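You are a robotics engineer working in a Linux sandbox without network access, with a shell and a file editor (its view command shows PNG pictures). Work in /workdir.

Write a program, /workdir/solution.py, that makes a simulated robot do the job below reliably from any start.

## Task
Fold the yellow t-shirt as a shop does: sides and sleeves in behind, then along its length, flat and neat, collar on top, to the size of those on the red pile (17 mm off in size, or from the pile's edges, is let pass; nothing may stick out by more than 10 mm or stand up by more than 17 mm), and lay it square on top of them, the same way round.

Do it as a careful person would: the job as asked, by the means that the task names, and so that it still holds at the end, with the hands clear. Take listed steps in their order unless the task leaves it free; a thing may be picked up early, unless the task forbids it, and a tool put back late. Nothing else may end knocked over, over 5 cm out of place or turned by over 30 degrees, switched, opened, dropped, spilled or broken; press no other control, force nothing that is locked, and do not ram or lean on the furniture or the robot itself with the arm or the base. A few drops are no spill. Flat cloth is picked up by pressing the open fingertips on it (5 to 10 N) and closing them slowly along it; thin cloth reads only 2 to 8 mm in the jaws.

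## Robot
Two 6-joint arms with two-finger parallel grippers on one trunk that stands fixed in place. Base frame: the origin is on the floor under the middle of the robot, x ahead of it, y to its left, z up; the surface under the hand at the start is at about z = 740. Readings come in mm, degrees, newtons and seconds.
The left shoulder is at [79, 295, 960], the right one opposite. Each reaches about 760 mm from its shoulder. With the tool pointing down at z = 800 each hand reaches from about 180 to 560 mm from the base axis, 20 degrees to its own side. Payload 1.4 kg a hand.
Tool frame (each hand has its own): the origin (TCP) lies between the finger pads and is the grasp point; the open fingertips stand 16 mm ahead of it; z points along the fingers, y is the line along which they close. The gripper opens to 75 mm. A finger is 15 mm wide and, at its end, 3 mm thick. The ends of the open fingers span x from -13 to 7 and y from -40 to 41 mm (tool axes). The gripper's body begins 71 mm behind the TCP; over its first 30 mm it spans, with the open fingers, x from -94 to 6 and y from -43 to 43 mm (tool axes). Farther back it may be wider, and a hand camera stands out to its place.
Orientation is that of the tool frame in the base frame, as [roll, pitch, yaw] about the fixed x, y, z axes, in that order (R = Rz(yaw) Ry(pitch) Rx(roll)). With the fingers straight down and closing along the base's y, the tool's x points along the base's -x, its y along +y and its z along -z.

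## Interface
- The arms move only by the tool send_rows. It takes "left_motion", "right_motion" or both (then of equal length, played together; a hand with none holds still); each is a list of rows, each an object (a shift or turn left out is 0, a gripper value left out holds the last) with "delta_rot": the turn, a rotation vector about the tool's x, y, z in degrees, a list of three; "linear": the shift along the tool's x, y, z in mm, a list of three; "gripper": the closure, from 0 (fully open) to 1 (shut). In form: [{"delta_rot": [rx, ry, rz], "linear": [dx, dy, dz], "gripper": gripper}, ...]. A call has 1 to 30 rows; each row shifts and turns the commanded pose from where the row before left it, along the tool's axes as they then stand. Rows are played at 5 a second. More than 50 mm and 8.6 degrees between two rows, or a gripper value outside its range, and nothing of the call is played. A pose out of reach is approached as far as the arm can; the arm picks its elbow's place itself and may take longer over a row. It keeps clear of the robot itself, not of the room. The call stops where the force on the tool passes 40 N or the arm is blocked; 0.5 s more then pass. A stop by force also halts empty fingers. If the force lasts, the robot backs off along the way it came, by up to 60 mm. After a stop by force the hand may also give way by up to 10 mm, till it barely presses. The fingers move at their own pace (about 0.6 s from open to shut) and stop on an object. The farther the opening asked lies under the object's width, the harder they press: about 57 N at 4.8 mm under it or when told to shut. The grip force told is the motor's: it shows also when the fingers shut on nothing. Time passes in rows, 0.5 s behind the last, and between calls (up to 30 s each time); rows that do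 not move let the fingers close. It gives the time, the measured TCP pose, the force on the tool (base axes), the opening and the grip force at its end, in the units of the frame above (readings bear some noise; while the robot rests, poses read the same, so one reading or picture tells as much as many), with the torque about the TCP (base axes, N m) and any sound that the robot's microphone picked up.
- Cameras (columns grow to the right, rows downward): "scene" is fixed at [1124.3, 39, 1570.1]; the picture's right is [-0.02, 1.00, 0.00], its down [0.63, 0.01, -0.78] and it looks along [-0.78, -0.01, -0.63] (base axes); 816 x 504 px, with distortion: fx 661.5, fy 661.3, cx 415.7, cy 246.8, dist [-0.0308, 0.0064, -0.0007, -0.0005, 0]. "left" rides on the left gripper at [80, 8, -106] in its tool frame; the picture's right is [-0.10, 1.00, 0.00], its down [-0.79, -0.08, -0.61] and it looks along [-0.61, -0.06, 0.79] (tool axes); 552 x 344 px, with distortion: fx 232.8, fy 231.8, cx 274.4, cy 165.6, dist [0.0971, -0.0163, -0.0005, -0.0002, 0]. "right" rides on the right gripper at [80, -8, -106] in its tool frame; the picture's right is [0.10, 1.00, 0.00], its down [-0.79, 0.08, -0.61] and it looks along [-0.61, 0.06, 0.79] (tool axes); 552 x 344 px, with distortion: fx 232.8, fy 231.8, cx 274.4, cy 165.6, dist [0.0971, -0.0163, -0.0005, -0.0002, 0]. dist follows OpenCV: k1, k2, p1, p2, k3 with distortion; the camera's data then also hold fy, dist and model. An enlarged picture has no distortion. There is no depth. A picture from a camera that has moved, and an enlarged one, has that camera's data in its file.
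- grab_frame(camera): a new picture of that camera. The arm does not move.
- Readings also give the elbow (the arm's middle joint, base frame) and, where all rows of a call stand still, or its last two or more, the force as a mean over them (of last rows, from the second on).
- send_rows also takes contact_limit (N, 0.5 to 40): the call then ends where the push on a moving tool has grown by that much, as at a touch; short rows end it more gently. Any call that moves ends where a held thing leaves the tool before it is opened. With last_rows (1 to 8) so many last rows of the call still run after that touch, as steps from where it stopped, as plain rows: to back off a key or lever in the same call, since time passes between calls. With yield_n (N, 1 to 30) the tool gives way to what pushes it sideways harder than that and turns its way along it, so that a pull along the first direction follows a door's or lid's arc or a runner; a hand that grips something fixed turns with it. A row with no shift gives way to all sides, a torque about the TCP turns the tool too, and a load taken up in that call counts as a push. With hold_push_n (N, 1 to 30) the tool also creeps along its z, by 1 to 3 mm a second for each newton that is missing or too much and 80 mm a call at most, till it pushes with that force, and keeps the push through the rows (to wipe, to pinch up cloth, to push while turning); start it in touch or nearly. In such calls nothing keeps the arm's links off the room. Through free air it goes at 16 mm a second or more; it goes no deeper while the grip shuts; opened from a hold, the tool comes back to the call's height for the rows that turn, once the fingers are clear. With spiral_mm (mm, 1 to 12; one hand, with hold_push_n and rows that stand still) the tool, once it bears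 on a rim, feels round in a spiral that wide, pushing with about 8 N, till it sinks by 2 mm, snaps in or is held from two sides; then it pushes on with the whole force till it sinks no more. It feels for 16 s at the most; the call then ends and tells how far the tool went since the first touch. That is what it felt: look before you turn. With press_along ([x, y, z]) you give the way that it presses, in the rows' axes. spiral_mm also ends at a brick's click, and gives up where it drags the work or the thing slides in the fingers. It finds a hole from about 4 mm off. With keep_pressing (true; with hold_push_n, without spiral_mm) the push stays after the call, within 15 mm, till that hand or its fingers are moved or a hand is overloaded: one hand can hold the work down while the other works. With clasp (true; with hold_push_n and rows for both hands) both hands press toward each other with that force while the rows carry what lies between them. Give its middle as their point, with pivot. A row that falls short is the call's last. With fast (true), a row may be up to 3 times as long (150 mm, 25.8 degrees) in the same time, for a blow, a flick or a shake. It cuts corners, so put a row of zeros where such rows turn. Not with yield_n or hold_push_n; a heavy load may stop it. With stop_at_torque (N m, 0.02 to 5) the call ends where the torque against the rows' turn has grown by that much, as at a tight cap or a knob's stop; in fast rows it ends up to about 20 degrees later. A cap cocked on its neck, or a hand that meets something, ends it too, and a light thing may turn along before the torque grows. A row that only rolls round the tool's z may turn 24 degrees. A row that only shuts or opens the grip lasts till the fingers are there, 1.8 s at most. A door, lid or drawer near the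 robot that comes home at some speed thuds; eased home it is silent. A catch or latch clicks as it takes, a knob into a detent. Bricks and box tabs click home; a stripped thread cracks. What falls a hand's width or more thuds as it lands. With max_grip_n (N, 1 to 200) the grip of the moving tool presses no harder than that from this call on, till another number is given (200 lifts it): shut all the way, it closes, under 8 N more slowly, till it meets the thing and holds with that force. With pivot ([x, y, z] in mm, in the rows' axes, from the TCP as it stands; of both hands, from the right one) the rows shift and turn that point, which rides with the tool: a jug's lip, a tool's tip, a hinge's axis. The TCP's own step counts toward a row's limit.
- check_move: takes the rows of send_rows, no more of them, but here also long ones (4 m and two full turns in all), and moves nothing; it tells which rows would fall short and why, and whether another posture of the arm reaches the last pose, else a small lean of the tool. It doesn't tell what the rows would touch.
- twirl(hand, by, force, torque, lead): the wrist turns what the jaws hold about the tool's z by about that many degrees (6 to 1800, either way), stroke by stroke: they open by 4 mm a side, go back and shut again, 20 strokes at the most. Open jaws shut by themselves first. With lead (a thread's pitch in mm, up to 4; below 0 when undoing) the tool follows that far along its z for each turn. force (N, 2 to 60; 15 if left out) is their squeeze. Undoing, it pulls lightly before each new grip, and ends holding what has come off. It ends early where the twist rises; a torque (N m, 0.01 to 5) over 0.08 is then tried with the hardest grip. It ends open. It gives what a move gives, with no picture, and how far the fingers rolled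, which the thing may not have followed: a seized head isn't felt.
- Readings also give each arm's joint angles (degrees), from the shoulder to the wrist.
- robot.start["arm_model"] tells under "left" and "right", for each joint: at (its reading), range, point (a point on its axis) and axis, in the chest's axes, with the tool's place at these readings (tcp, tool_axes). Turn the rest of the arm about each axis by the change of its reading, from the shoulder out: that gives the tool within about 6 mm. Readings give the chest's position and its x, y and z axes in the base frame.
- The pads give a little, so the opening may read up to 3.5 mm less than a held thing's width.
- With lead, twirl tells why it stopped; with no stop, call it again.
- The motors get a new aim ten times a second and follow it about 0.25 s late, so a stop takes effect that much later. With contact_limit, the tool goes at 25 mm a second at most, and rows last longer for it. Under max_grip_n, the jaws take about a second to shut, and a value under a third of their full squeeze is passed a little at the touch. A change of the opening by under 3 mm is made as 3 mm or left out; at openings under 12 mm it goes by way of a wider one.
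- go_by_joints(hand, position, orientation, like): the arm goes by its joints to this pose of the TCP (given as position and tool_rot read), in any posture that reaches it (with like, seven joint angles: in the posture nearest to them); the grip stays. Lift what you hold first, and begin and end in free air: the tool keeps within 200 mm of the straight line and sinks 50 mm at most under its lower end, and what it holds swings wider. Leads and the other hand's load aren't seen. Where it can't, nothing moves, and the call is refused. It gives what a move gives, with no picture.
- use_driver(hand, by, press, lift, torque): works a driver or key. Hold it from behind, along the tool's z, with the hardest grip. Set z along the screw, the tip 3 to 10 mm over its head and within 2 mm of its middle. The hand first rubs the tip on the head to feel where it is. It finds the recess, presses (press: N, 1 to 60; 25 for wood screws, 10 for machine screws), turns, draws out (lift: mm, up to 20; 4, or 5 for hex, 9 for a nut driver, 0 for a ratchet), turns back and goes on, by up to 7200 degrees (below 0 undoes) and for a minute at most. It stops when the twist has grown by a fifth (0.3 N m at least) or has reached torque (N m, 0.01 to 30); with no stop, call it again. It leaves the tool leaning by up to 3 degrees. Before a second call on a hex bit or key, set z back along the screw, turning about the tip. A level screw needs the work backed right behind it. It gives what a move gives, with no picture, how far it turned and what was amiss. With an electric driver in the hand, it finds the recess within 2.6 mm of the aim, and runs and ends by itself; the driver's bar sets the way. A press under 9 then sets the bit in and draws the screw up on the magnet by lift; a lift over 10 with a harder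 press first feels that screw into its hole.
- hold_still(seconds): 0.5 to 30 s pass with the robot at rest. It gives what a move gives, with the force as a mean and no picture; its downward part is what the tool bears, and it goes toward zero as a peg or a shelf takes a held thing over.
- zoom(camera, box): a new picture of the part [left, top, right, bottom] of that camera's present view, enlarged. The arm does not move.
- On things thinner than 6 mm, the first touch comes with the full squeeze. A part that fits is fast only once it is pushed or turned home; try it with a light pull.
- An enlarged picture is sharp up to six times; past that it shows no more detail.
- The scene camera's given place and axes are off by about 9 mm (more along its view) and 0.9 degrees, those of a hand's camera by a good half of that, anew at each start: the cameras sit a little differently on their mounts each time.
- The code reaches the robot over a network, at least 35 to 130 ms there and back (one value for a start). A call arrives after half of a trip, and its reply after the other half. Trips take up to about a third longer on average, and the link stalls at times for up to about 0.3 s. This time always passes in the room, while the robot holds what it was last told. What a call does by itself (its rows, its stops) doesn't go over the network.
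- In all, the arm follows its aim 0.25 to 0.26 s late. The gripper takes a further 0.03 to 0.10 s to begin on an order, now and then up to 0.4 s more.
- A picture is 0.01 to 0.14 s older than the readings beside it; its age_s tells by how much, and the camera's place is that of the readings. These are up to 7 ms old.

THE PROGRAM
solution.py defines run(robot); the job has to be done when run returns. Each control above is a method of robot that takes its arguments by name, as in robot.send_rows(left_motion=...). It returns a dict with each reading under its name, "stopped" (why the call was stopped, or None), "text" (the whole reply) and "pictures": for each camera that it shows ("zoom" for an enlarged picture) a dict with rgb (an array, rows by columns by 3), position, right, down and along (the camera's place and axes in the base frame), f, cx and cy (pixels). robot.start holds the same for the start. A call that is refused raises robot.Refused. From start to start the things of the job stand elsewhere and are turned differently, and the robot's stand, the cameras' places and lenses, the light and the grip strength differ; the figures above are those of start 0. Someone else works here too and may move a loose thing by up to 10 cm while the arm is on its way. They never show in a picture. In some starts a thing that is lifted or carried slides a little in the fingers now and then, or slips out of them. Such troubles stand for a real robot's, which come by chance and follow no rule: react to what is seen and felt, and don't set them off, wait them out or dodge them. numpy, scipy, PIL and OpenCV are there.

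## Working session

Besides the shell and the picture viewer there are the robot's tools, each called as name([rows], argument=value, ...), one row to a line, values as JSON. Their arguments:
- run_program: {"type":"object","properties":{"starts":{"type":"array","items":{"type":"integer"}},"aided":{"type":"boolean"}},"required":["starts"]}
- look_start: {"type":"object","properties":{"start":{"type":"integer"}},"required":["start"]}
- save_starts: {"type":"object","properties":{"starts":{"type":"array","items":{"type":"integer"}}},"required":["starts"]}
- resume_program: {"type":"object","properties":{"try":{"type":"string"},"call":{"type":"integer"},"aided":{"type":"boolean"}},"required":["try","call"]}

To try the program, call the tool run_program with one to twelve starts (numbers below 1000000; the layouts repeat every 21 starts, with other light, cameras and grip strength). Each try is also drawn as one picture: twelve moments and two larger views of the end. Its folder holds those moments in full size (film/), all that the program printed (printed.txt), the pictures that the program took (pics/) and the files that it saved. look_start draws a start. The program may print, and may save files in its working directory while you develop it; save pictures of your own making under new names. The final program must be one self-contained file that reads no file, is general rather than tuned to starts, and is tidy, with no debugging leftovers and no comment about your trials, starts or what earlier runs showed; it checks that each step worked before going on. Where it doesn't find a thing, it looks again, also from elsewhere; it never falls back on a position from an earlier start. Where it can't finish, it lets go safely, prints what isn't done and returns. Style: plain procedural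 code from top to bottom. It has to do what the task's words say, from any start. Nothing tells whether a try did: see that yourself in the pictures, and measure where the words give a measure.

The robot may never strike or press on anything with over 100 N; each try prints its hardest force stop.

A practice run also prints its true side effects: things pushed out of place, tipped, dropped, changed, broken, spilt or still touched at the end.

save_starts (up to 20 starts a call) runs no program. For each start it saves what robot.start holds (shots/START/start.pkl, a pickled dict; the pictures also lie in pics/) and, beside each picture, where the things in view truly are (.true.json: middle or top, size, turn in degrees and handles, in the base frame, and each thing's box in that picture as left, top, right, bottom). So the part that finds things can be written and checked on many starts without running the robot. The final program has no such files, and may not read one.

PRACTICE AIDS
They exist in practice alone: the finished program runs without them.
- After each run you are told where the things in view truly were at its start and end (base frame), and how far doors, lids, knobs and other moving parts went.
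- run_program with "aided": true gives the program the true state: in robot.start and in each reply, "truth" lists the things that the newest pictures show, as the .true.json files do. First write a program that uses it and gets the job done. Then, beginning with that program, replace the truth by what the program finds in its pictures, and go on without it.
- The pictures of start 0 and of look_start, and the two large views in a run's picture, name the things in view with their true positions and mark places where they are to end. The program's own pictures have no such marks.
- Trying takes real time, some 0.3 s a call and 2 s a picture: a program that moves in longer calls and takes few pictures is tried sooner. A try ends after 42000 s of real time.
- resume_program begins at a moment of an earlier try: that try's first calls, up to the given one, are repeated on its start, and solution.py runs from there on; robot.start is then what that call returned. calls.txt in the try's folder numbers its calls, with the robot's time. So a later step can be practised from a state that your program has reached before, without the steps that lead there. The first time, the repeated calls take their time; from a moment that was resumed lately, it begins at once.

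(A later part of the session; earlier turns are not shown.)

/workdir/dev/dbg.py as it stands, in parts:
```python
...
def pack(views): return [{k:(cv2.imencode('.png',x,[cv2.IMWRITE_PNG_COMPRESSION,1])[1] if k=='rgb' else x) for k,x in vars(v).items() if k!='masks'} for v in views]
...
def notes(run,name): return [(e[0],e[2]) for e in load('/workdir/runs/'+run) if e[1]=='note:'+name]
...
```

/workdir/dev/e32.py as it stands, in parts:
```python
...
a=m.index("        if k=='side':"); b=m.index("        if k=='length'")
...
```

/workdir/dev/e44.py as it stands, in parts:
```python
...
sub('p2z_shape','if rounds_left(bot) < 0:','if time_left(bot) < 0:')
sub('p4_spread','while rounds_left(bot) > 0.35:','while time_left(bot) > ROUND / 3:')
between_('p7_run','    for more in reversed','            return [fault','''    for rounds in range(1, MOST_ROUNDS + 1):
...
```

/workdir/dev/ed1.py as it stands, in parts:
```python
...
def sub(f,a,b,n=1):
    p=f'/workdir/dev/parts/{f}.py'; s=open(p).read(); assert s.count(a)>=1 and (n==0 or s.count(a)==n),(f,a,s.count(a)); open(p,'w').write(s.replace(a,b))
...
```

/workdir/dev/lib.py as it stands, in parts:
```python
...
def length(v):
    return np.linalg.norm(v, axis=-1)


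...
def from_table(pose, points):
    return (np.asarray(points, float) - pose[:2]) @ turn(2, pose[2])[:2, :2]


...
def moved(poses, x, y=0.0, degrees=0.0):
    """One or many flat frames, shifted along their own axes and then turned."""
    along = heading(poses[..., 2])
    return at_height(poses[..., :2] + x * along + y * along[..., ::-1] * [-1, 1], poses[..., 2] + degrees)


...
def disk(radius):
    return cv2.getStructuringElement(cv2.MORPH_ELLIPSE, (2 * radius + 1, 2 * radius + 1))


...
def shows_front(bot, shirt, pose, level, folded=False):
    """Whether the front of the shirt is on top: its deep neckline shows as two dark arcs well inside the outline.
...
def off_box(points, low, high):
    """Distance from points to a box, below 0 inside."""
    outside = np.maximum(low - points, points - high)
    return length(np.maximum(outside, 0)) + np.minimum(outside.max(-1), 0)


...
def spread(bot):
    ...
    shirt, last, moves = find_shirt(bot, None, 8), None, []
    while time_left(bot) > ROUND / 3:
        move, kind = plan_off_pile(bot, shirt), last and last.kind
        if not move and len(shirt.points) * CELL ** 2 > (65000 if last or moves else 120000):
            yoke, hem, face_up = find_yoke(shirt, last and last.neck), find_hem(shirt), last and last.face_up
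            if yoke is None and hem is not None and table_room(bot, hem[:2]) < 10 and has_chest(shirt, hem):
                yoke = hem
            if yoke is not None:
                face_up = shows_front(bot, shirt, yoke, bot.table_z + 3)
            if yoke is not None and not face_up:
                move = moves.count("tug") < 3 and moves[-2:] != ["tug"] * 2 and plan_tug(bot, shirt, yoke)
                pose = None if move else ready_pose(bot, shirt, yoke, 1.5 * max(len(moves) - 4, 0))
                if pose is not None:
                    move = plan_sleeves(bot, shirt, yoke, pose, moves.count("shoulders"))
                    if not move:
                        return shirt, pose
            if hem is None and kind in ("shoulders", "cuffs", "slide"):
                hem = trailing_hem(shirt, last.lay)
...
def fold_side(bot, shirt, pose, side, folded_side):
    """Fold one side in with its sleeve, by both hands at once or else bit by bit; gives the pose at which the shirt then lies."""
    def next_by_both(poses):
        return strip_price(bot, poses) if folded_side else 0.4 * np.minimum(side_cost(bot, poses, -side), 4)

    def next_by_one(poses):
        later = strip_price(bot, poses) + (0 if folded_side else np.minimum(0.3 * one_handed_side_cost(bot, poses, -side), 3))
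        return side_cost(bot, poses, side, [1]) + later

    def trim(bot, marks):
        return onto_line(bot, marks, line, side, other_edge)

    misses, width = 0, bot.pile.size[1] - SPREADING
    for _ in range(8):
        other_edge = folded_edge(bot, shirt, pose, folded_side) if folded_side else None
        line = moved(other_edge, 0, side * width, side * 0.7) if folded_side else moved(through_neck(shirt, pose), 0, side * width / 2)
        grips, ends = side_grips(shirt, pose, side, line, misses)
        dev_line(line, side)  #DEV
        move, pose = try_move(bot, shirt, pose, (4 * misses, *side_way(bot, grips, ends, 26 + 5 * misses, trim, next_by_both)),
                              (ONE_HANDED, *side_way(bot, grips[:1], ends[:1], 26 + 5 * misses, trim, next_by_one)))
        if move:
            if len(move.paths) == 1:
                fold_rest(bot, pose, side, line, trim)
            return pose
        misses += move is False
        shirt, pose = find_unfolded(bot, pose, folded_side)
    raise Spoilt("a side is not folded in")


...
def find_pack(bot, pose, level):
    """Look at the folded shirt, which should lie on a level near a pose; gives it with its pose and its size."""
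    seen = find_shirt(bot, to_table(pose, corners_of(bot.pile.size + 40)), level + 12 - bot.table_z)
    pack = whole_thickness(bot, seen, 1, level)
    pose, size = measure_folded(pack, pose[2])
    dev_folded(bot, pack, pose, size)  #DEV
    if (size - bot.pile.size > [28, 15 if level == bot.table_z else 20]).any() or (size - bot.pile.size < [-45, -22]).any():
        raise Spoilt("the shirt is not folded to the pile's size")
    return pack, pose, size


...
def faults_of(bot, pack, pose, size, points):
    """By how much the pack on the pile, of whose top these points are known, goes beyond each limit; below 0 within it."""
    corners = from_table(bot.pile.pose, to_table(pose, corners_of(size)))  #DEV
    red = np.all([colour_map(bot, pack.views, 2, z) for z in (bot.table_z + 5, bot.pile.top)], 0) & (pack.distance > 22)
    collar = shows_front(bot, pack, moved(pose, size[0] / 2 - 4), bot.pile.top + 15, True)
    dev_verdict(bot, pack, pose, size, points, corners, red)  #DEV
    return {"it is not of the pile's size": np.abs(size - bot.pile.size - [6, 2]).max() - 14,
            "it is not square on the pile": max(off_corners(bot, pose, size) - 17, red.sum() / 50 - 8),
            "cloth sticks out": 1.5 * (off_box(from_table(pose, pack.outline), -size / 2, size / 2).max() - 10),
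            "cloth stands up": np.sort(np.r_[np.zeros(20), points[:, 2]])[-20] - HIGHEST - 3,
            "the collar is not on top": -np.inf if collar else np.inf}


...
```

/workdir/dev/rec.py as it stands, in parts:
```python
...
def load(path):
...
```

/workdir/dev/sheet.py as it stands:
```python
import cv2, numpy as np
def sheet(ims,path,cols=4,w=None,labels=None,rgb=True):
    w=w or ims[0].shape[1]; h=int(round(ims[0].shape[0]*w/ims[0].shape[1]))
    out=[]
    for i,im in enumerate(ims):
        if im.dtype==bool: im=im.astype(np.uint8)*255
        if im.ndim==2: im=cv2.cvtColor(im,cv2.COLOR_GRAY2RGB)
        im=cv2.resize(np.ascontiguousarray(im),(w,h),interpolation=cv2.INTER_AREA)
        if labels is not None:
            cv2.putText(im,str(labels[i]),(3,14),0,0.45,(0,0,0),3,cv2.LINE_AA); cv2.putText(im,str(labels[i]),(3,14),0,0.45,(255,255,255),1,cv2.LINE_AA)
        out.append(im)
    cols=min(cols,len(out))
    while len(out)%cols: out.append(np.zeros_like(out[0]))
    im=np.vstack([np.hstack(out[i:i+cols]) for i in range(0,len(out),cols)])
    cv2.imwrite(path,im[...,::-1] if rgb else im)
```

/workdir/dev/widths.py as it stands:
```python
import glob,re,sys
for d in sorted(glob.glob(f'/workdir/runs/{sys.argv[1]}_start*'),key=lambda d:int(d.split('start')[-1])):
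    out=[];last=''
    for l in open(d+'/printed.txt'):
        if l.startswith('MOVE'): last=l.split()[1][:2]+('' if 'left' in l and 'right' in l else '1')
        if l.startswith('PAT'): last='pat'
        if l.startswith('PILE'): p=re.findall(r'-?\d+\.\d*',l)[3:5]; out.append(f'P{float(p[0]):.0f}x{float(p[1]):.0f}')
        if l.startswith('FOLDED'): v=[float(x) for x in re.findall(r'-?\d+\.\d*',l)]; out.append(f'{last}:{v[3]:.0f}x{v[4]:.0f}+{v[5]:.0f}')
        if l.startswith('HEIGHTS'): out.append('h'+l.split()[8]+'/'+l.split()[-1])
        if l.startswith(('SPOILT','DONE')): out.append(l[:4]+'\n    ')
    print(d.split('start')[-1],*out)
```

```bash
cd /workdir/dev && cat t_face4.py; grep -n "def sight_quality" -A22 parts/p2_sight.py; grep -n "lookouts" parts/*.py; cat parts/p0_head.py | head -60
```

```text
from dbg import *
K=pickle.load(open('collars2.pkl','rb'))
K=[k for k in K if k['after'] not in('pats','nudge','tow') and k['face'] is not None]
def score(k,blur=0.8,rad=4,cap=0.15,q=None,norm=0,aside=15,half=30,lo=45):
    light=np.log(cv2.GaussianBlur(k['picture'].astype('f4'),(0,0),blur)+4)
    seams=np.minimum(cv2.morphologyEx(light,cv2.MORPH_BLACKHAT,disk(rad)),cap); noise=np.median(seams[60:,50:130]); seams[:25+22]=0
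    depth,bend,middle,y=np.meshgrid(np.arange(lo,90.0),np.arange(0.008,0.02,0.002),np.arange(-aside,aside+1,3),np.arange(-half,half+1,2))
    A=[ndimage.map_coordinates(seams,[25+depth-inner-t*bend*y**2,90+middle+y],order=1) for inner,t in((0,1),(13,1.25))]
    A=[a.mean(-1) if q is None else np.percentile(a,q,axis=-1) for a in A]
    return np.minimum(*A).max()/(noise+0.004)**norm
F=np.array([k['face'] for k in K]); print(len(K),F.sum())
for kw in [{},dict(q=50),dict(q=35),dict(q=25),dict(q=35,norm=.5),dict(q=35,norm=1),dict(cap=.06),dict(cap=.05,blur=1.2),dict(q=35,blur=1.3),dict(q=25,blur=1.3),dict(q=25,blur=1.3,half=24),dict(q=35,rad=3),dict(q=35,rad=6)]:
    s=np.array([score(k,**kw) for k in K]); m=np.median(s[~F])
    print(kw,'m %.4f'%m,'down top',np.sort(s[~F])[-7:]/m,'up low',np.sort(s[F])[:8]/m,flush=True)
296:def sight_quality(bot, hand, postures, points):
297-    """How well a hand's camera sees each point from each posture: 0 for not at all, 1 for straight from above."""
298-    tip, tool = tip_pose(bot.arms[hand], postures)
299-    place = tip + tool @ bot.mounts[hand][0]
300-    sight = points - place[:, None]
301-    clear = np.pad(~ndimage.binary_dilation(gripper_mask(hand), iterations=5)[10:-10, 10:-10], 10)
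302-    x, y = np.moveaxis(np.clip(pixels_of(bot.lenses[hand], sight @ (tool @ bot.mounts[hand][1])), 0, [551, 343]).astype(int), -1, 0)
303-    seen = clear[y, x] & in_sight(place[:, None], points)
304-    return seen * (0.3 + 0.7 * (sight[..., 2] / length(sight)) ** 2)
305-
306-
307-def look_at(bot, points, views, hands=HANDS):
308-    """New views of places on the table, from the postures that add most to the given views.
309-
310-    Gives none where these already show the places about as well as they can be seen.
311-    """
312-    points = at_height(points[np.linspace(0, len(points) - 1, 120).astype(int)], bot.table_z)
313-    quality = {hand: sight_quality(bot, hand, bot.lookouts[hand], points) for hand in hands}
314-    covered = {hand: np.zeros(len(points)) for hand in HANDS}
315-    for view in views:
316-        if view.camera in HANDS:
317-            seen = sight_quality(bot, view.camera, as_true(bot.arms[view.camera], view.q)[None], points)[0]
318-            covered[view.camera] = np.maximum(covered[view.camera], seen)
parts/p2_sight.py:249:    bot.lookouts = {hand: lookouts(hand) for hand in HANDS}
parts/p2_sight.py:277:def lookouts(hand):
parts/p2_sight.py:313:    quality = {hand: sight_quality(bot, hand, bot.lookouts[hand], points) for hand in hands}
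parts/p2_sight.py:326:        goals[hand] = bot.lookouts[hand][gain.argmax()]
parts/p2z_shape.py:204:    postures = {hand: np.vstack([joints_now(bot, hand), bot.lookouts[hand]]) for hand in HANDS}
"""Spread a crumpled yellow t-shirt, fold it as a shop does and lay it on the red pile.

Lengths are in mm and angles in degrees; places are in the robot's base frame.
"""
import itertools
import time
from types import SimpleNamespace

import cv2
import numpy as np
from scipy import ndimage
from scipy.optimize import least_squares, minimize
from scipy.spatial import cKDTree
from scipy.spatial.transform import Rotation

HANDS = ("left", "right")
SIDE = {"left": 1, "right": -1}
OTHER = {"left": "right", "right": "left"}
TABLE_HEIGHT = 740.0
PATIENCE = 40000.0                                       # seconds on the clock, after which no more is tried
ROUND = 6600.0                                           # about what it takes of them to do the job once
MOST_ROUNDS = 12


class GiveUp(Exception):
    """A step could not be done; the text says which."""


class Spoilt(GiveUp):
    """The shirt doesn't lie as it should, and has to be spread out afresh."""


def time_left(bot):
    return bot.began + PATIENCE - time.time()


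# ---------------------------------------------------------------- geometry

def turn(axis, degrees):
    """Rotation matrices about x, y or z (axis 0, 1 or 2)."""
    a = np.radians(np.asarray(degrees, float))
    i, j = (axis + 1) % 3, (axis + 2) % 3
    m = np.zeros(a.shape + (3, 3))
    m[..., axis, axis] = 1
    m[..., i, i] = m[..., j, j] = np.cos(a)
    m[..., j, i] = np.sin(a)
    m[..., i, j] = -np.sin(a)
    return m


def twist(vector):
    return Rotation.from_rotvec(vector, degrees=True).as_matrix()


def length(v):
    return np.linalg.norm(v, axis=-1)


def unit(v):
    return v / np.maximum(length(v), 1e-9)[..., None]
```

```bash
cd /workdir/dev && cat dbg.py | head -40; cat t_face3.py | head -20; ls ../runs/034_start142 | head; ls -la collars2.pkl
```

```text
"""Development helpers: top-down pictures and replay of logged runs."""
import sys; sys.path.insert(0,'/workdir/dev')
from lib import *
from rec import *
from sheet import sheet
np.set_printoptions(precision=1,suppress=True,linewidth=220)
def top_grid(centre,size,res):
    g=np.mgrid[size/2:-size/2:-res,size/2:-size/2:-res]
    return np.moveaxis(g,0,-1)+centre
def top_px(p,centre,size,res): return np.round(((size/2-(np.asarray(p)[...,:2]-centre))/res)[...,::-1]).astype(np.int32)
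def top_view(bot,views,centre,size=800,res=1.5,z=None):
    P=at_height(top_grid(centre,size,res),z or bot.table_z+4).astype('f4'); acc=0; W=1e-12
    for v in views:
        C,A=camera_pose(bot,v); d=P-C
        ok=np.ones(v.rgb.shape[:2],'u1')
        if v.camera in HANDS and 'dist' in v.lens: ok[gripper_mask(v.camera)]=0
        ok=np.pad(ok[1:-1,1:-1],1); known=cv2.morphologyEx(v.masks.max(2),cv2.MORPH_CLOSE,disk(4))>0
        w=np.minimum(cv2.distanceTransform(ok*known,cv2.DIST_L2,3)/10,1)**3+1e-6*ok
        w=seen_at(bot,v,w.astype('f4'),P)*(-d[...,2]/length(d))**16
        im=v.rgb.astype('f4')*np.exp([bot.casts[v.camera][0],0,bot.casts[v.camera][1]]).astype('f4')
        g=v.masks[...,0]>0
        if g.sum()>500: im*=160/np.median(im[...,1][g])
        acc=acc+seen_at(bot,v,im,P)*w[...,None]; W=W+w
    return np.clip(acc/W[...,None],0,255).astype('u1')
def things(robot,name): return [t for t in robot.truth if name in t['name']]
class Replay:
    """Answers calls from a log, in order."""
    Refused=RuntimeError
    def __init__(s,run):
        s.L=[e for e in load('/workdir/runs/'+run) if not e[1].startswith('note')]; s.i=0; s.start=s._get()
    def _get(s):
        d=dict(s.L[s.i][3]); s.i+=1; d['pictures']={c:dec(p) for c,p in d['pictures'].items()}
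        if d.get('truth'): s.truth=d['truth']
        return d
    def note(s,*a,**k): pass
    def __getattr__(s,name):
        def call(**k):
            assert s.L[s.i][1]==name,(s.i,s.L[s.i][1],name)
            return s._get()
        return call
from dbg import *
import glob,os,re
out=[]
for p in sorted(glob.glob('/workdir/runs/030_*')+glob.glob('/workdir/runs/029_*')):
    r=os.path.basename(p); sc=[float(x) for x in re.findall(r'FACE truly \w+ score ([\d.]+)',open(p+'/printed.txt').read())]
    N=notes(r,'collar')
    for (n,k),s in zip(N,sc): out.append(dict(k,run=r,n=n,score=s))
pickle.dump(out,open('collars2.pkl','wb')); print(len(out))
sel=[k for k in out if 0.027<k['score']<0.056]; sel.sort(key=lambda k:k['score'])
ims=[]
for k in sel:
    p=k['picture'].astype('f4'); m=np.median(p); ims.append(cv2.cvtColor(np.clip(128+(p/m-1)*400,0,255).astype('u1'),cv2.COLOR_GRAY2RGB))
sheet(ims,'/workdir/view/a.png',9,labels=[f"{k['run'][2]}.{k['run'][9:]} {'U' if k['face'] else 'D'} {k['score']*1000:.0f} {k['after'][:4]}" for k in sel])
calls.txt
film
film.png
log.pkl
log1.pkl
pics
printed.txt
solution.py
-rw-r--r-- 1 agent agent 10831808 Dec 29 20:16 collars2.pkl
```

```bash
cd /workdir/dev && cat > t_face6.py <<'E'
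from dbg import *
import glob,os,re
out=[]
for p in sorted(glob.glob('/workdir/runs/03[1-4]_*')):
    r=os.path.basename(p)
    try:
        sc=[float(x) for x in re.findall(r'FACE truly \w+ score ([\d.]+)',open(p+'/printed.txt').read())]
        N=notes(r,'collar')
    except Exception as e: print(r,e); continue
    for (n,k),s in zip(N,sc): out.append(dict(k,run=r,n=n,score=s))
pickle.dump(out,open('collars3.pkl','wb')); print(len(out))
K=[k for k in out if k['after'] not in('pats','nudge','tow') and k['face'] is not None]
for k in K: k['d']=min(length(moved(k['pose'],-60)[:2]-[60,s*300]) for s in(1,-1))
for lo,hi in((0,400),(400,500),(500,600),(600,650),(650,700),(700,750),(750,2000)):
    S=[k for k in K if lo<=k['d']<hi]
    print(lo,hi,'UP',sorted(int(k['score']*1000) for k in S if k['face'])[:14],sum(k['face'] for k in S),'DOWN',sorted(int(k['score']*1000) for k in S if not k['face'])[-10:],sum(not k['face'] for k in S))
sel=[k for k in K if k['face']!=(k['score']>0.012) or (k['d']>680 and k['run'][:3]=='034')]
ims=[]
for k in sel:
    p=k['picture'].astype('f4'); m=np.median(p); ims.append(cv2.cvtColor(np.clip(128+(p/m-1)*400,0,255).astype('u1'),cv2.COLOR_GRAY2RGB))
sheet(ims,'/workdir/view/a.png',9,labels=[f"{k['run'][9:]} {'U' if k['face'] else 'D'}{k['score']*1000:.0f} {k['after'][:3]} {k['d']:.0f}" for k in sel])
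E
time ./py t_face6.py
```

```text
369
0 400 UP [3, 8, 8, 19, 20, 22, 23, 24, 31, 32, 32, 33, 33, 34] 41 DOWN [10, 10, 10, 10, 10, 10, 11, 11, 14, 36] 136
400 500 UP [2, 3, 5, 7, 7, 8, 11, 14, 18, 20, 23, 23, 23, 26] 29 DOWN [7, 7, 7, 7, 8, 8, 8, 8, 8, 9] 26
500 600 UP [7, 11, 29, 41, 43, 43, 44, 45, 45, 45, 57] 11 DOWN [7, 7, 7, 7, 8, 8, 9, 9, 9, 10] 52
600 650 UP [0, 42] 2 DOWN [7, 7, 7, 7, 7, 7, 8, 8, 8, 9] 36
650 700 UP [17] 1 DOWN [5, 5, 5, 6, 6, 7, 7, 7, 7, 10] 16
700 750 UP [] 0 DOWN [6, 8] 2
750 2000 UP [] 0 DOWN [] 0
real	0m3.137s
user	0m2.233s
sys	0m0.479s
```

View /workdir/view/a.png

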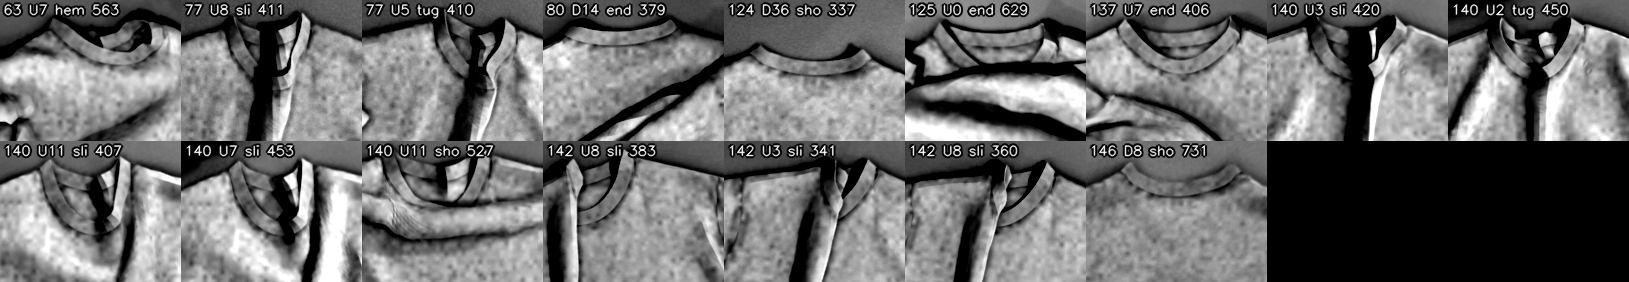

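```bash
cd /workdir/dev && cat > t_face7.py <<'E'
from dbg import *
K=pickle.load(open('collars2.pkl','rb'))+pickle.load(open('collars3.pkl','rb'))
K=[k for k in K if k['after'] not in('pats','nudge','tow') and k['face'] is not None]
def seams_of(k):
    light=np.log(cv2.GaussianBlur(k['picture'].astype('f4'),(0,0),1.3)+4)
    s=np.minimum(cv2.morphologyEx(light,cv2.MORPH_BLACKHAT,disk(4)),0.15); s[:25+22]=0; return s
for k in K: k['s']=seams_of(k)
def full(k):
    depth,bend,middle,y=np.meshgrid(np.arange(45,90.0),np.arange(0.008,0.02,0.002),np.arange(-15,16,3),np.arange(-30,31,2))
    A=[np.percentile(ndimage.map_coordinates(k['s'],[25+depth-inner-t*bend*y**2,90+middle+y],order=1),35,-1) for inner,t in((0,1),(13,1.25))]
    return np.minimum(*A).max()
def half(k,lo=50,a=4,b=30,q=20,aside=24,t2=1.4,bends=(0.012,0.035,0.004)):
    best=0
    for side in(1,-1):
        depth,bend,middle,y=np.meshgrid(np.arange(lo,90.0,1.5),np.arange(*bends),np.arange(-aside,aside+1,3),side*np.arange(a,b+1,2))
        A=[np.percentile(ndimage.map_coordinates(k['s'],[25+depth-inner-t*bend*y**2,90+middle+y],order=1),q,-1) for inner,t in((0,1),(13,t2))]
        best=max(best,np.minimum(*A).max())
    return best
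F=np.array([k['face'] for k in K]); f=np.array([full(k) for k in K]); print(len(K),F.sum(),'missed',(F&(f<=.012)).sum(),'false',(~F&(f>.012)).sum())
miss=F&(f<=.012); dn=~F&(f<=.012)
for kw in [{},dict(q=10),dict(a=0,b=26),dict(t2=1.25),dict(lo=56)]:
    s=np.array([half(k,**kw) if (m or d) else 1 for k,m,d in zip(K,miss,dn)])*1000
    print(kw,'down top',np.sort(s[dn])[-12:].round(),'missed',np.sort(s[miss]).round(),flush=True)
E
time ./py t_face7.py
```

```text
542 135 missed 14 false 9
{} down top [11. 11. 11. 11. 11. 11. 11. 12. 13. 16. 22. 46.] missed [ 3.  4.  5.  5.  5.  5.  6.  8.  9.  9. 10. 15. 51. 87.]
{'q': 10} down top [ 7.  7.  7.  7.  8.  8.  8.  8.  8.  9. 17. 20.] missed [ 0.  0.  1.  1.  2.  2.  2.  3.  3.  4.  4.  5. 36. 58.]
{'a': 0, 'b': 26} down top [11. 11. 12. 12. 12. 13. 13. 13. 14. 15. 22. 29.] missed [ 0.  4.  4.  4.  5.  5.  7.  7.  9.  9. 11. 11. 42. 55.]
{'t2': 1.25} down top [11. 11. 11. 11. 11. 11. 12. 13. 14. 16. 22. 46.] missed [ 1.  3.  4.  4.  5.  5.  6.  6.  8.  9.  9. 10. 22. 62.]
{'lo': 56} down top [10. 10. 10. 11. 11. 11. 11. 11. 11. 12. 13. 22.] missed [ 0.  4.  5.  5.  5.  5.  5.  6.  9.  9. 10. 15. 51. 87.]
real	0m23.824s
user	0m21.745s
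sys	0m1.136s
```

```bash
cd /workdir/dev && for r in 031 032 033; do python3 widths.py $r | grep "to1\|to:" | cut -c1-250; done; grep -n SPREADING parts/*.py parts_D/p5_fold.py parts_E/p5_fold.py | grep "^[^ ]*:SPREADING"
```

```text
44 P226x184 si1:426x172+11 P226x185 le1:211x191+2 sl1:220x194+3 to1:222x196+9 nu1:222x195+7 h40.0/47.0 pat:223x202+4 h34.0/45.0 pat:224x199+7 h34.0/44.0 SPOI
46 P226x185 si1:418x191+8 P226x186 le1:211x204+9 sl1:215x200+8 to1:228x212+8 nu1:235x213+6 nu1:234x212+7 nu1:236x214+7 nu1:238x220+13 SPOI
48 P224x187 si1:425x178+5 P224x186 le:206x188+12 sl1:211x192+12 to1:223x203+24 nu1:230x214+17 h34.0/36.0 pat:230x216+15 h32.0/36.0 SPOI
49 P232x185 si1:424x181+12 P230x186 le1:213x195+5 sl1:218x195+5 to1:224x206+7 nu1:218x206+8 nu1:219x203+6 h44.0/44.0 pat:228x207+9 h30.0/34.0 SPOI
50 P222x186 si1:425x179+5 P223x186 le1:241x190+17 sl1:239x191+18 to1:239x191+16 to1:228x204+12 nu1:228x202+12 h46.0/49.0 pat:231x206+10 h40.0/39.0 pat:232x205+11 h34.0/38.0 SPOI
53 P225x190 si1:433x177+11 sl:418x192+8 sl:425x186+10 sl:416x190+8 P224x189 le:233x195+10 sl1:234x198+9 to1:227x219+7 nu1:228x213+12 h46.0/44.0 pat:228x213+17 h46.0/44.0 pat:227x213+17 nu1:228x212+18 h42.0/42.0 pat:241x213+18 h66.0/42.0 SPOI
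57 P222x185 si1:433x172+7 sl:428x178+7 sl:430x178+6 P223x183 le:220x180+2 to1:219x189+4 nu1:223x188+4 h46.0/45.0 pat:223x195+4 h32.0/33.0 DONE
59 P228x185 si:435x180+10 P227x184 le1:208x185+11 sl1:208x187+10 to1:213x191+13 nu1:220x198+12 nu1:221x202+10 nu1:217x207+11 h62.0/62.0 pat:224x208+12 nu1:219x207+15 h46.0/54.0
45 P230x186 si:431x170+9 sl:430x172+6 P230x184 le:206x179+4 sl1:216x180+3 to1:217x182+6 nu1:217x179+11 nu1:225x180+8 h38.0/41.0 pat:224x181+8 h30.0/32.0 SPOI
64 P226x185 si:425x169+12 sl:418x167+18 P227x185 le:241x188+12 sl1:246x193+10 to1:237x194+8 nu1:237x205+8 SPOI
     si:425x169+5 sl:429x174+4 P225x183 le:209x190+7 sl1:216x188+10 to1:212x185+4 to1:234x187+44 nu1:229x226+20 SPOI
     si:429x189+24 le:430x187+22 sl:424x190+20 P222x190 le:217x189+4 sl1:215x188+2 to1:248x222+33 SPOI
74 P224x190 si1:430x177+3 sl1:423x178+14 P224x190 le:212x205+4 sl1:218x206+5 to1:220x224+10 SPOI
     si1:426x183+6 sl:428x188+6 P224x190 le:205x195+2 sl1:210x192+3 to1:223x211+8 SPOI
82 P231x190 si:430x178+6 sl:429x175+4 P227x187 le:208x177+5 sl1:213x177+4 to1:230x185+8 nu1:223x183+8 nu1:227x184+8 nu1:222x183+5 nu1:223x185+10 nu1:219x186+14 nu1:223x191+9 h70.0/36.0 pat:226x192+7 h70.0/32.0 pat:227x192+7 h70.0/32.0 SPOI
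97 P222x191 si1:427x188+8 sl:418x185+8 sl:424x180+6 sl:429x186+4 P225x193 le:220x195+4 sl1:224x201+3 to1:223x201+3 to1:213x202+7 nu1:214x203+7
106 P226x186 si:426x173+7 sl:432x170+8 P226x187 le:235x184+4 sl1:239x186+3 to1:231x194+7 h36.0/39.0 pat:235x196+7 h30.0/32.0 DONE
109 P225x186 si:432x170+8 le:430x174+8 P224x186 le:208x181+2 to1:231x195+5 h40.0/39.0 pat:229x197+6 h34.0/35.0 pat:231x197+6 h34.0/33.0 DONE
111 P224x186 si:440x171+4 sl:428x174+6 P224x186 le:235x201+11 sl1:231x202+11 to1:230x210+10 SPOI
113 P224x186 si:426x173+9 sl:428x172+12 le:420x176+7 P224x186 le:234x177+3 sl1:232x176+7 to1:227x193+5 nu1:226x202+11 nu1:224x190+14 h36.0/39.0 pat:229x195+10 h32.0/34.0 SPOI
115 P223x187 si:430x173+12 P223x187 le:233x189+3 to1:231x189+3 to1:230x187+8 to1:232x184+7 to1:208x224+9 SPOI
118 P224x186 si:425x170+10 sl:426x170+7 P224x188 le:227x183+4 sl1:248x185+4 to1:235x204+12 nu1:249x199+5 nu1:250x208+6 SPOI
120 P224x186 si:437x172+4 sl:422x176+8 P225x185 le:228x180+3 sl1:239x177+4 to1:225x186+4 h44.0/51.0 pat:227x186+3 h36.0/47.0 pat:231x185+4 h36.0/47.0 DONE
122 P226x185 si1:420x171+6 sl1:417x176+9 P225x185 le1:203x184+16 sl1:212x184+6 to1:216x186+4 nu1:211x184+4 h44.0/49.0 pat:213x194+3 nu1:210x197+4
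parts/p5_fold.py:7:SPREADING = 13.0                                         # by so much the folded shirt widens as it settles
parts_D/p5_fold.py:6:SPREADING = 13.0                                         # by so much the folded shirt widens as it settles
parts_E/p5_fold.py:6:SPREADING = 13.0                                         # by so much the folded shirt widens as it settles
```

```bash
cd /workdir/dev && grep -n "def dev_folded" -A8 hooks.py; grep -n "def dev_verdict" -A8 hooks.py; grep -n "def dev_look" -A10 hooks.py; cat show8.py; grep -h "^edge" ../runs/03[34]_start*/printed.txt | head -40
```

```text
49:def dev_folded(bot,shirt,pose,size):
50-    out=off_box(from_table(pose,shirt.outline),-size/2,size/2); print('FOLDED',pose,size,'out %.1f in %.1f'%(out.max(),out.min()),dev_neck(bot,pose)); bot.robot.note('box',pose=pose,size=size)
51-def dev_spoilt(bot,faults,left):
52-    m=max(faults.values()); print('SPOILT' if m>0 else 'DONE' if m<=max(1-0.6*left,-2) else 'SPOILT marginal',*[f'{k} ({v:.1f})' for k,v in faults.items() if v>-3]); DEV.spoilt+=1
53-def dev_heights(bot,pose,points):
54-    y=_things(bot,'yellow'); h=points[:,2]
55-    if len(h): print('HEIGHTS n',len(h),'median',np.median(h),'p99',np.percentile(h,99),'max',h.max(),'at',from_table(bot.pile.pose,points[h.argmax(),:2]),'true',y[0]['top_z']-782 if y else None)
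56-    DEV.last='pats'
57-def dev_verdict(bot,pack,pose,size,points,corners,red):
57:def dev_verdict(bot,pack,pose,size,points,corners,red):
58-    y=_things(bot,'yellow'); r=[t for t in _things(bot,'red') if t['centre'][2]>760]
59-    print('VERDICT size',size-bot.pile.size,'corners',(corners-corners_of(bot.pile.size)).ravel(),'out %.1f'%off_box(from_table(pose,pack.outline),-size/2,size/2).max(),'red',red.sum())
60-    if y and r:
61-        P=np.r_[r[0]['centre'][:2],r[0]['yaw']+90.]; print('   true corners',from_table(P,np.array(y[0]['corners'])[:,:2]).ravel(),'neck',from_table(P,y[0]['neck'][:2]),'top',y[0]['top_z']-782)
62-_run=run
63-def run(robot):
64-    try: _run(Rec(robot))
65-    except Exception: traceback.print_exc(file=sys.stdout)
12:def dev_look(bot,shirt,height):
13-    bot.robot.note('look',what=DEV.last,bot=slim(bot),views=[{a:b for a,b in vars(v).items() if a not in('masks','rgb')} for v in shirt.views],outline=shirt.outline,truth=bot.robot.truth,marks=DEV.marks,height=height)
14-    y=_things(bot,'yellow'); print(f'LOOK #{bot.robot.n} after {DEV.last} t={(time.time()-DEV.t0)/60:.0f}min area',len(shirt.points)*4,'views',len(shirt.views),{k:y[0][k] for k in('centre','top_z')} if y else None,[t['centre'] for t in _things(bot,'red')] if height>40 else '',flush=True)
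15-    DEV.marks=[]
16-    if getattr(DEV,'check',None): print('   after release',edge_beyond(bot,shirt.views[1:],*DEV.check)); DEV.check=None
17-    if time.time()-DEV.t0>DEV.limit-(40*60 if DEV.last.split()[0] in('line','ends','cuffs') else 0): raise GiveUp('dev time limit')
18-def dev_neck(bot,pose):
19-    y=_things(bot,'yellow'); return ('neck',from_table(pose,y[0]['neck'][:2])) if y else ''
20-def dev_truth_face(bot,pose):
21-    y=_things(bot,'yellow')
22-    if not y: return None
"""show8.py run [starts] [all=1] : the pack after length fold, tow and at each verdict, from above, in the pile's frame"""
from dbg import *
import glob,os
from multiprocessing import Pool
opt=dict(a.split('=') for a in sys.argv[2:] if '=' in a); S=[a for a in sys.argv[2:] if '=' not in a]; N=int(opt.get('cols',8)); res=float(opt.get('res',1.3))
runs=[f'{sys.argv[1]}_start{s}' for s in S] or sorted((os.path.basename(p) for p in glob.glob(f'/workdir/runs/{sys.argv[1]}_*')),key=lambda r:int(r.split('start')[1]))
def pic(l):
    name,bot,views,k=l; on=k['height']>40; o=k['outline']; c=bot.pile.pose[:2] if on else (o.max(0)+o.min(0))/2
    im=top_view(bot,[v for v in views if v.camera!='scene'],c,380,res,z=(bot.pile.top if on else bot.table_z)+18).copy()
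    if on: cv2.polylines(im,[top_px(to_table(bot.pile.pose,corners_of(bot.pile.size)),c,380,res)],True,(255,0,0),1,cv2.LINE_AA)
    for p in k.get('marks',[]): cv2.drawMarker(im,tuple(top_px(np.array(p),c,380,res).tolist()),(0,0,0),cv2.MARKER_CROSS,7)
    n=im.shape[0]; M=cv2.getRotationMatrix2D((n/2,n/2),-float(bot.pile.pose[2]),1); im=cv2.warpAffine(im,M,(n,n)); m=int(40/res)
    return im[m:-m,m:-m]
def one(r):
    L=looks(r); out=[]
    for i,l in enumerate(L):
        on=l[3]['height']>40; last=on and (i+1==len(L) or L[i+1][3]['height']<40); first=on and L[i-1][3]['height']<40
        if (last if 'all' not in opt else on or l[0]=='length') : out.append((pic(l),f"{r.split('start')[1]} #{l[3]['n']} {l[0][:6]}"))
    return out
with Pool(2) as p: R=sum(p.map(one,runs),[])
sheet([a for a,_ in R],'/workdir/view/a.png',N,labels=[b for _,b in R])
edge 1 at collar 75 hem 79 rough 3.6
edge 1 at collar 82 hem 92 rough 8.0
edge 1 at collar 83 hem 68 rough 5.4
edge 1 at collar 88 hem 79 rough 3.4
edge 1 at collar 84 hem 75 rough 2.1
edge 1 at collar 82 hem 82 rough 3.1
edge -1 at collar 79 hem 91 rough 3.6
edge -1 at collar 72 hem 94 rough 2.7
edge 1 at collar 89 hem 83 rough 3.1
edge 1 at collar 82 hem 94 rough 6.0
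edge 1 at collar 89 hem 77 rough 2.8
edge 1 at collar 90 hem 79 rough 3.1
edge 1 at collar 102 hem 52 rough 3.4
edge 1 at collar 92 hem 83 rough 3.7
edge 1 at collar 87 hem 91 rough 6.4
edge -1 at collar 100 hem 105 rough 3.6
edge -1 at collar 90 hem 128 rough 5.9
edge -1 at collar 78 hem 86 rough 2.7
edge -1 at collar 79 hem 90 rough 2.3
edge 1 at collar 94 hem 98 rough 6.3
edge -1 at collar 67 hem 83 rough 3.2
edge -1 at collar 51 hem 98 rough 5.8
edge 1 at collar 101 hem 87 rough 3.1
edge 1 at collar 92 hem 98 rough 7.5
edge -1 at collar 89 hem 84 rough 4.5
edge -1 at collar 86 hem 90 rough 2.9
edge -1 at collar 77 hem 85 rough 2.5
edge -1 at collar 82 hem 86 rough 2.4
edge 1 at collar 89 hem 90 rough 3.6
edge -1 at collar 93 hem 100 rough 5.1
edge -1 at collar 88 hem 107 rough 9.1
edge 1 at collar 39 hem 86 rough 15.5
edge 1 at collar 47 hem 89 rough 15.2
edge -1 at collar 85 hem 72 rough 9.9
edge -1 at collar 77 hem 75 rough 4.8
edge 1 at collar 92 hem 89 rough 6.8
edge 1 at collar 98 hem 90 rough 3.4
edge -1 at collar 85 hem 97 rough 4.6
edge 1 at collar 85 hem 94 rough 2.9
edge 1 at collar 87 hem 86 rough 2.1
```

```bash
cd /workdir/dev && cat > t_taper.py <<'E'
from dbg import *
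import glob,os
from multiprocessing import Pool
def wid(o,pose,x0):
    x,y=from_table(pose,o).T; s=np.abs(x-x0)<14
    return y[s].max()-y[s].min() if s.sum()>3 else np.nan
def one(r):
    out=[]
    try: B=notes(r,'box'); Lk=notes(r,'look')
    except Exception as e: return ''
    row=[]
    for n,b in B:
        l=[k for m,k in Lk if m<=n][-1]; o=l['outline']; p=b['pose']; L=b['size'][0]
        if L>380: row.append('\n   '+r[4:]+' strip c/m/h %3.0f %3.0f %3.0f'%tuple(wid(o,p,x) for x in(150,0,-170)))
        else: row.append(' |%s %3.0f/%3.0f'%(l['what'][:2],wid(o,p,55),wid(o,p,-75)))
    return ''.join(row)
runs=sorted(os.path.basename(p) for p in glob.glob('/workdir/runs/03[34]_*'))
with Pool(2) as p: print(''.join(p.map(one,runs)))
E
./py t_taper.py | grep '|'
```

```text
   start105 strip c/m/h 174 167 161 |le 168/183 |le 178/165 |sl 178/169 |sl 175/170 |sl 178/169 |sl 168/168 |sl 173/167 |sl 172/168 |sl 170/167
   start106 strip c/m/h 173 174 167 |le 177/181 |sl 179/184 |to 192/193 |pa 194/194
   start109 strip c/m/h 190 177 164 |le 181/179 |to 203/182 |pa 204/184 |pa 205/184
   start111 strip c/m/h 175 176 168 |le 177/215 |sl 180/216 |to 186/224
   start113 strip c/m/h 181 177 173 |le 173/175 |sl 179/176 |to 194/188 |nu 214/190 |nu 194/182 |pa 200/183
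   start115 strip c/m/h 190 175 169 |le 189/185 |to 194/178 |to 195/176 |to 194/174 |to 230/198
   start116 strip c/m/h 188 177 168 |le 180/176 |sl 181/176
   start118 strip c/m/h 178 170 171 |le 177/181 |sl 177/179 |to 196/203 |nu 196/179 |nu 199/194
   start120 strip c/m/h 180 179 168 |le 176/181 |sl 174/179 |to 187/182 |pa 186/183 |pa 185/184
   start122 strip c/m/h 170 183 177 |le 174/188 |sl 166/185 |to 171/186 |nu 172/187 |pa 181/187 |nu 187/190
   start126 strip c/m/h 173 167 155 |le 181/176 |sl 183/174 |sl 184/174 |to 183/175 |to 196/177 |pa 198/175 |pa 202/175 |nu 215/174 |nu 208/177 |pa 206/179
   start129 strip c/m/h 172 172 169 |le 170/178 |sl 175/176 |to 196/177 |nu 184/188 |nu 212/187 |nu 209/185 |pa 215/184 |pa 215/183
   start137 strip c/m/h 168 176 168 |le 168/179 |sl 169/177 |to 180/184 |nu 178/178 |pa 186/181 |pa 184/181
   start139 strip c/m/h 177 182 155 |le 175/186 |sl 171/177 |to 256/218
   start139 strip c/m/h 174 180 167 |le 166/185
   start142 strip c/m/h 173 174 150 |le 155/180 |sl 149/182 |sl 161/183 |to 154/186
   start143 strip c/m/h 159 158 161 |le 156/160
   start143 strip c/m/h 168 172 165 |le 167/189 |sl 160/190 |to 176/195 |nu 176/195 |pa 182/199 |pa 187/199
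   start145 strip c/m/h 179 161 179 |le 203/180 |le 178/199
   start145 strip c/m/h 173 185 174 |le 190/196 |sl 187/196 |to 209/203
   start146 strip c/m/h 164 158 168 |le 164/167 |sl 169/165 |to 194/169 |nu 184/181 |pa 190/179
   start160 strip c/m/h 159 157 152 |le 165/152 |le 152/163
   start160 strip c/m/h 171 168 173 |le 171/171 |sl 169/173
   start161 strip c/m/h 181 185 173 |le 182/202 |sl 184/202 |to 194/227
```

```bash
cd /workdir/dev && head -5 e44.py && cat > e45.py <<'E'
from ed1 import *
sub('p5_fold','SPREADING = 13.0 ','SPREADING = 17.0 ')
sub('p5_fold','side * width, side * 0.7)','side * width, side * 0.3)')
sub('p6_pile','''    if (size - bot.pile.size > [28, 15 if level == bot.table_z else 20]).any() or (size - bot.pile.size < [-45, -22]).any():
''','''    widening = 5 if level == bot.table_z else 0
    if off_box(size + [0, widening] - bot.pile.size, np.array([-45, -23]), np.array([28, 20])) > 0:
''')
sub('p6_pile','''    return {"it is not of the pile's size": np.abs(size - bot.pile.size - [6, 2]).max() - 14,
''','''    rim = from_table(pose, pack.outline)
    return {"it is not of the pile's size": max(np.abs(size - bot.pile.size - [6, 2]).max() - 14, (np.ptp(rim, axis=0) - bot.pile.size).max() / 4 - 6),
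''')
sub('p6_pile','(off_box(from_table(pose, pack.outline), -size / 2, size / 2).max() - 10)','(off_box(rim, -size / 2, size / 2).max() - 10)')
sub('p4_spread','''                face_up = shows_front(bot, shirt, yoke, bot.table_z + 3)
''','''                face_up = bool(kind == "slide" and face_up) or shows_front(bot, shirt, yoke, bot.table_z + 3)
''')
E
python3 e45.py; grep -n "def off_box" -A6 parts/p0_head.py; cat build.py
```

```text
from ed1 import *
sub('p0_head','''def rounds_left(bot):
    return (bot.deadline - time.monotonic()) / ROUND
''','''def time_left(bot):
    return bot.began + PATIENCE - time.time()
"""build.py [dev|final]"""
import glob,sys,re
src='\n\n'.join(open(f).read() for f in sorted(glob.glob('/workdir/dev/parts/p*.py')))
rec=open('/workdir/dev/rec.py').read(); rec=rec[rec.index('import time'):rec.index('def load')]
dev=src+'\n\n'+rec+open('/workdir/dev/hooks.py').read()
open('/workdir/dev/lib.py','w').write(dev)
if sys.argv[1:]==['dev']: open('/workdir/solution.py','w').write(dev)
if sys.argv[1:]==['final']: open('/workdir/solution.py','w').write(''.join(l for l in src.splitlines(True) if not l.rstrip().endswith('#DEV')))
```

```bash
cd /workdir/dev && grep -n "def off_box" -A5 parts/*.py; python3 build.py final; cp ../solution.py /workdir/dev/final_try.py; grep -n "dev_\|DEV\|note(" ../solution.py; wc ../solution.py; awk 'length>150' ../solution.py | wc -l; python3 -m pyflakes ../solution.py 2>&1 | head; cat mock.py | head -40
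```

```text
parts/p3_hands.py:7:def off_box(points, low, high):
parts/p3_hands.py-8-    """Distance from points to a box, below 0 inside."""
parts/p3_hands.py-9-    outside = np.maximum(low - points, points - high)
parts/p3_hands.py-10-    return length(np.maximum(outside, 0)) + np.minimum(outside.max(-1), 0)
parts/p3_hands.py-11-
parts/p3_hands.py-12-
  2284  16229 122495 ../solution.py
2
python3.13: No module named pyflakes
"""Kinematic mock: the cloth does what is meant."""
import sys,io,contextlib,os; os.environ['OPENBLAS_NUM_THREADS']='1'
import lib
from lib import *
from t_feas import fake,blob,lay as LAY
S=pickle.load(open('/workdir/dev/setA.pkl','rb'))
diag=shape_of(np.unpackbits(S[45]['patch']).reshape(MAP_SHAPE)>0).outline
a,b=diag[diag[:,1].argmax()],diag[diag[:,1].argmin()]
DIAG=from_table(np.r_[(a+b)/2,bearing(a-b)+90],diag)   # cuff at +y
class Robot:
    Refused=RuntimeError; truth=[]; n=0
    def __init__(s):
        s.pose={h:tip_pose(AS_TOLD[h],PARKED) for h in HANDS}; s.pose={h:(t+T@TIP_TO_TCP,T) for h,(t,T) in s.pose.items()}; s.w=dict.fromkeys(HANDS,75.); s.gap=1e3; s.low=1e3; s.rows=0; s.calls=0
    def note(s,*a,**k): pass
    def reply(s):
        d=dict(stopped=None,text='',time_s=s.rows*0.2+s.calls*0.6)
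        for h,(p,T) in s.pose.items(): d[h+'_position']=p; d[h+'_tool_rot']=Rotation.from_matrix(T).as_euler('xyz',degrees=True); d[h+'_gripper_width']=s.w[h]
        return d
    def send_rows(s,fast=False,**k):
        s.calls+=1
        for i in range(len(next(iter(k.values())))):
            for key,rows in k.items():
                h=key[:-7]; p,T=s.pose[h]; r=rows[i]; s.pose[h]=p+T@r['linear'],T@twist(r['delta_rot'])
                assert length(np.array(r['linear']))<=(150 if fast else 50) and length(np.array(r['delta_rot']))<=(25.8 if fast else 8.6)
                if 'gripper' in r: s.w[h]=max(3,75*(1-r['gripper']))
            B=[arm_balls(AS_TOLD[h],read_joints(s.reply(),h)) for h in HANDS]; g=room_between(*B); l=min(room_around(x,740) for x in B); s.rows+=1
            who='<'.join(f.name for f in traceback.extract_stack()[-4:-2][::-1])+f'[{i}]'
            if l<-12 and 'let_go' in who: print('LOW',l,i,[(read_joints(s.reply(),h),tip_pose(AS_TOLD[h],read_joints(s.reply(),h))[0]) for h in HANDS])
            if g<s.gap: s.gap,s.gw=g,who
            if l<s.low and 'pinch' not in who: s.low,s.lw=l,who+('P' if min(room_around(x,0) for x in B)<=l else 'T')
        return s.reply()
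def one(start,face):
    bot=fake(start); bot.began=time.time(); bot.robot=R=Robot(); bot.reply=R.reply(); bot.aim={h:PARKED.copy() for h in HANDS}; bot.aim_lost=set(); lib.DEV.peeks=False
    lib.onto_line=lambda bot,marks,*a:{h:np.zeros(3) for h in marks}
    W=SimpleNamespace(poly=np.array(LAY[start]['yellow'][:2])+110*heading(np.arange(0,360,40.)),face=face,pose=None,log=[],pat=0,tug=TUG,fold=set())
    LO={h:lookouts(h) for h in HANDS}; rng=np.random.default_rng(start)
    def find_shirt(bot,near=None,height=3):
        travel(bot,{h:LO[h][rng.integers(2000)] for h in HANDS},75); return blob(W.poly)
    lib.find_shirt=find_shirt; lib.survey=lambda b:0; lib.find_pile=lambda b:0; lib.shows_front=lambda b,s,p,l,f=0:W.face; lib.whole_thickness=lambda b,seen,c,l:seen; lib.heights_of=lambda b,p,q:np.array([[*to_table(q,[100,20]),45.]]*30 if not W.pat else np.zeros((0,3))); lib.faults_of=lambda *a:{'ok':-9}; lib.dev_heights=lambda *a:0
    def log(kind,move):
```

```bash
cd /workdir/dev && cat > lint.py <<'E'
import ast,builtins,symtable,sys
src=open('/workdir/solution.py').read(); T=symtable.symtable(src,'s','exec')
top={s.get_name() for s in T.get_symbols() if s.is_assigned() or s.is_imported() or s.is_namespace()}
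used=set()
def walk(t):
    for s in t.get_symbols():
        if s.is_global() and s.is_referenced() or (t is T and s.is_referenced()):
            used.add(s.get_name())
            if s.get_name() not in top and not hasattr(builtins,s.get_name()): print('UNDEFINED',t.get_name(),s.get_name())
        if t.get_type()=='function' and s.is_local() and not s.is_referenced() and not s.is_parameter() and s.get_name()!='_':
            if not any(s.get_name() in [x.get_name() for x in c.get_symbols() if x.is_free()] for c in t.get_children()): print('unused local',t.get_name(),s.get_name())
        if t.get_type()=='function' and s.is_parameter() and not s.is_referenced() and s.get_name()[0]!='.':
            if not any(s.get_name() in [x.get_name() for x in c.get_symbols() if x.is_free()] for c in t.get_children()): print('unused param',t.get_name(),s.get_name())
    for c in t.get_children(): walk(c)
walk(T); print('unused top',sorted(top-used))
E
python3 lint.py; timeout 280 ./py mock.py 2u 13d 2>&1 | tail -8 | cut -c1-400
```

```text
unused local play first
unused local travel best
unused param table_rim lens
unused local table_rim hull
unused local survey posture
unused local colour_map count
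unused local outline_of along
unused local trailing_hem y
unused local trailing_hem blunt
unused param whole_thickness bot
unused param whole_thickness colour
unused param whole_thickness level
unused local shows_front seams
unused local shows_front depth
unused local shows_front bend
unused local shows_front middle
unused local shows_front y
unused param plan_move combs
unused local plan_move count
unused param plan_draw level
unused local plan_draw heights
unused local backed_off best
unused local pinch path
unused local let_go lifts
unused param onto_marks bot
unused local carry_out reached
unused param plan_way strain_at
unused local plan_draw_out ends
unused local lay_options track
unused param regrip_cost bot
unused param regrip_cost poses
unused param regrip_cost grips
unused param regrip_cost jaws
unused param wanted lays
unused param wanted side
unused param shoulder_grips pose
unused local shoulder_grips steps
unused local shoulder_grips facing
unused local shoulder_grips last
unused param plan_pull drop
unused local collar_grips rim
unused local onto_line inward
unused local tow_cost starts
unused local tow_cost ends
unused local heights_of places
unused local heights_of points
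unused top ['CUFF', 'YOKE_RIM', 'minimize', 'run']
2 up 27s T146 line:0 ends:1 shoulders@-15:1 side-1@-15:1 SLIDE@50:1 side+1@50:0 SLIDE@178:3 length@-2:1 tow(173,263,-0)@-0:0 pat@-0:0 pat@-0:0 pat@-0:0 pat@-0:0 pat@-0:0
13 dn 30s T147 line:0 ends:1 shoulders@-145:4 side-1@-145:3!gap15:travel<come_down[7] SLIDE@-86:3!low-34:slide<sl[2]P side+1@-86:1 SLIDE@-146:1 length@34:3 SLIDE@-56:1 tow(130,254,-0)@-58:1 pat@-58:0 pat@-58:0 pat@-58:0 pat@-58:0 pat@-58:0
```

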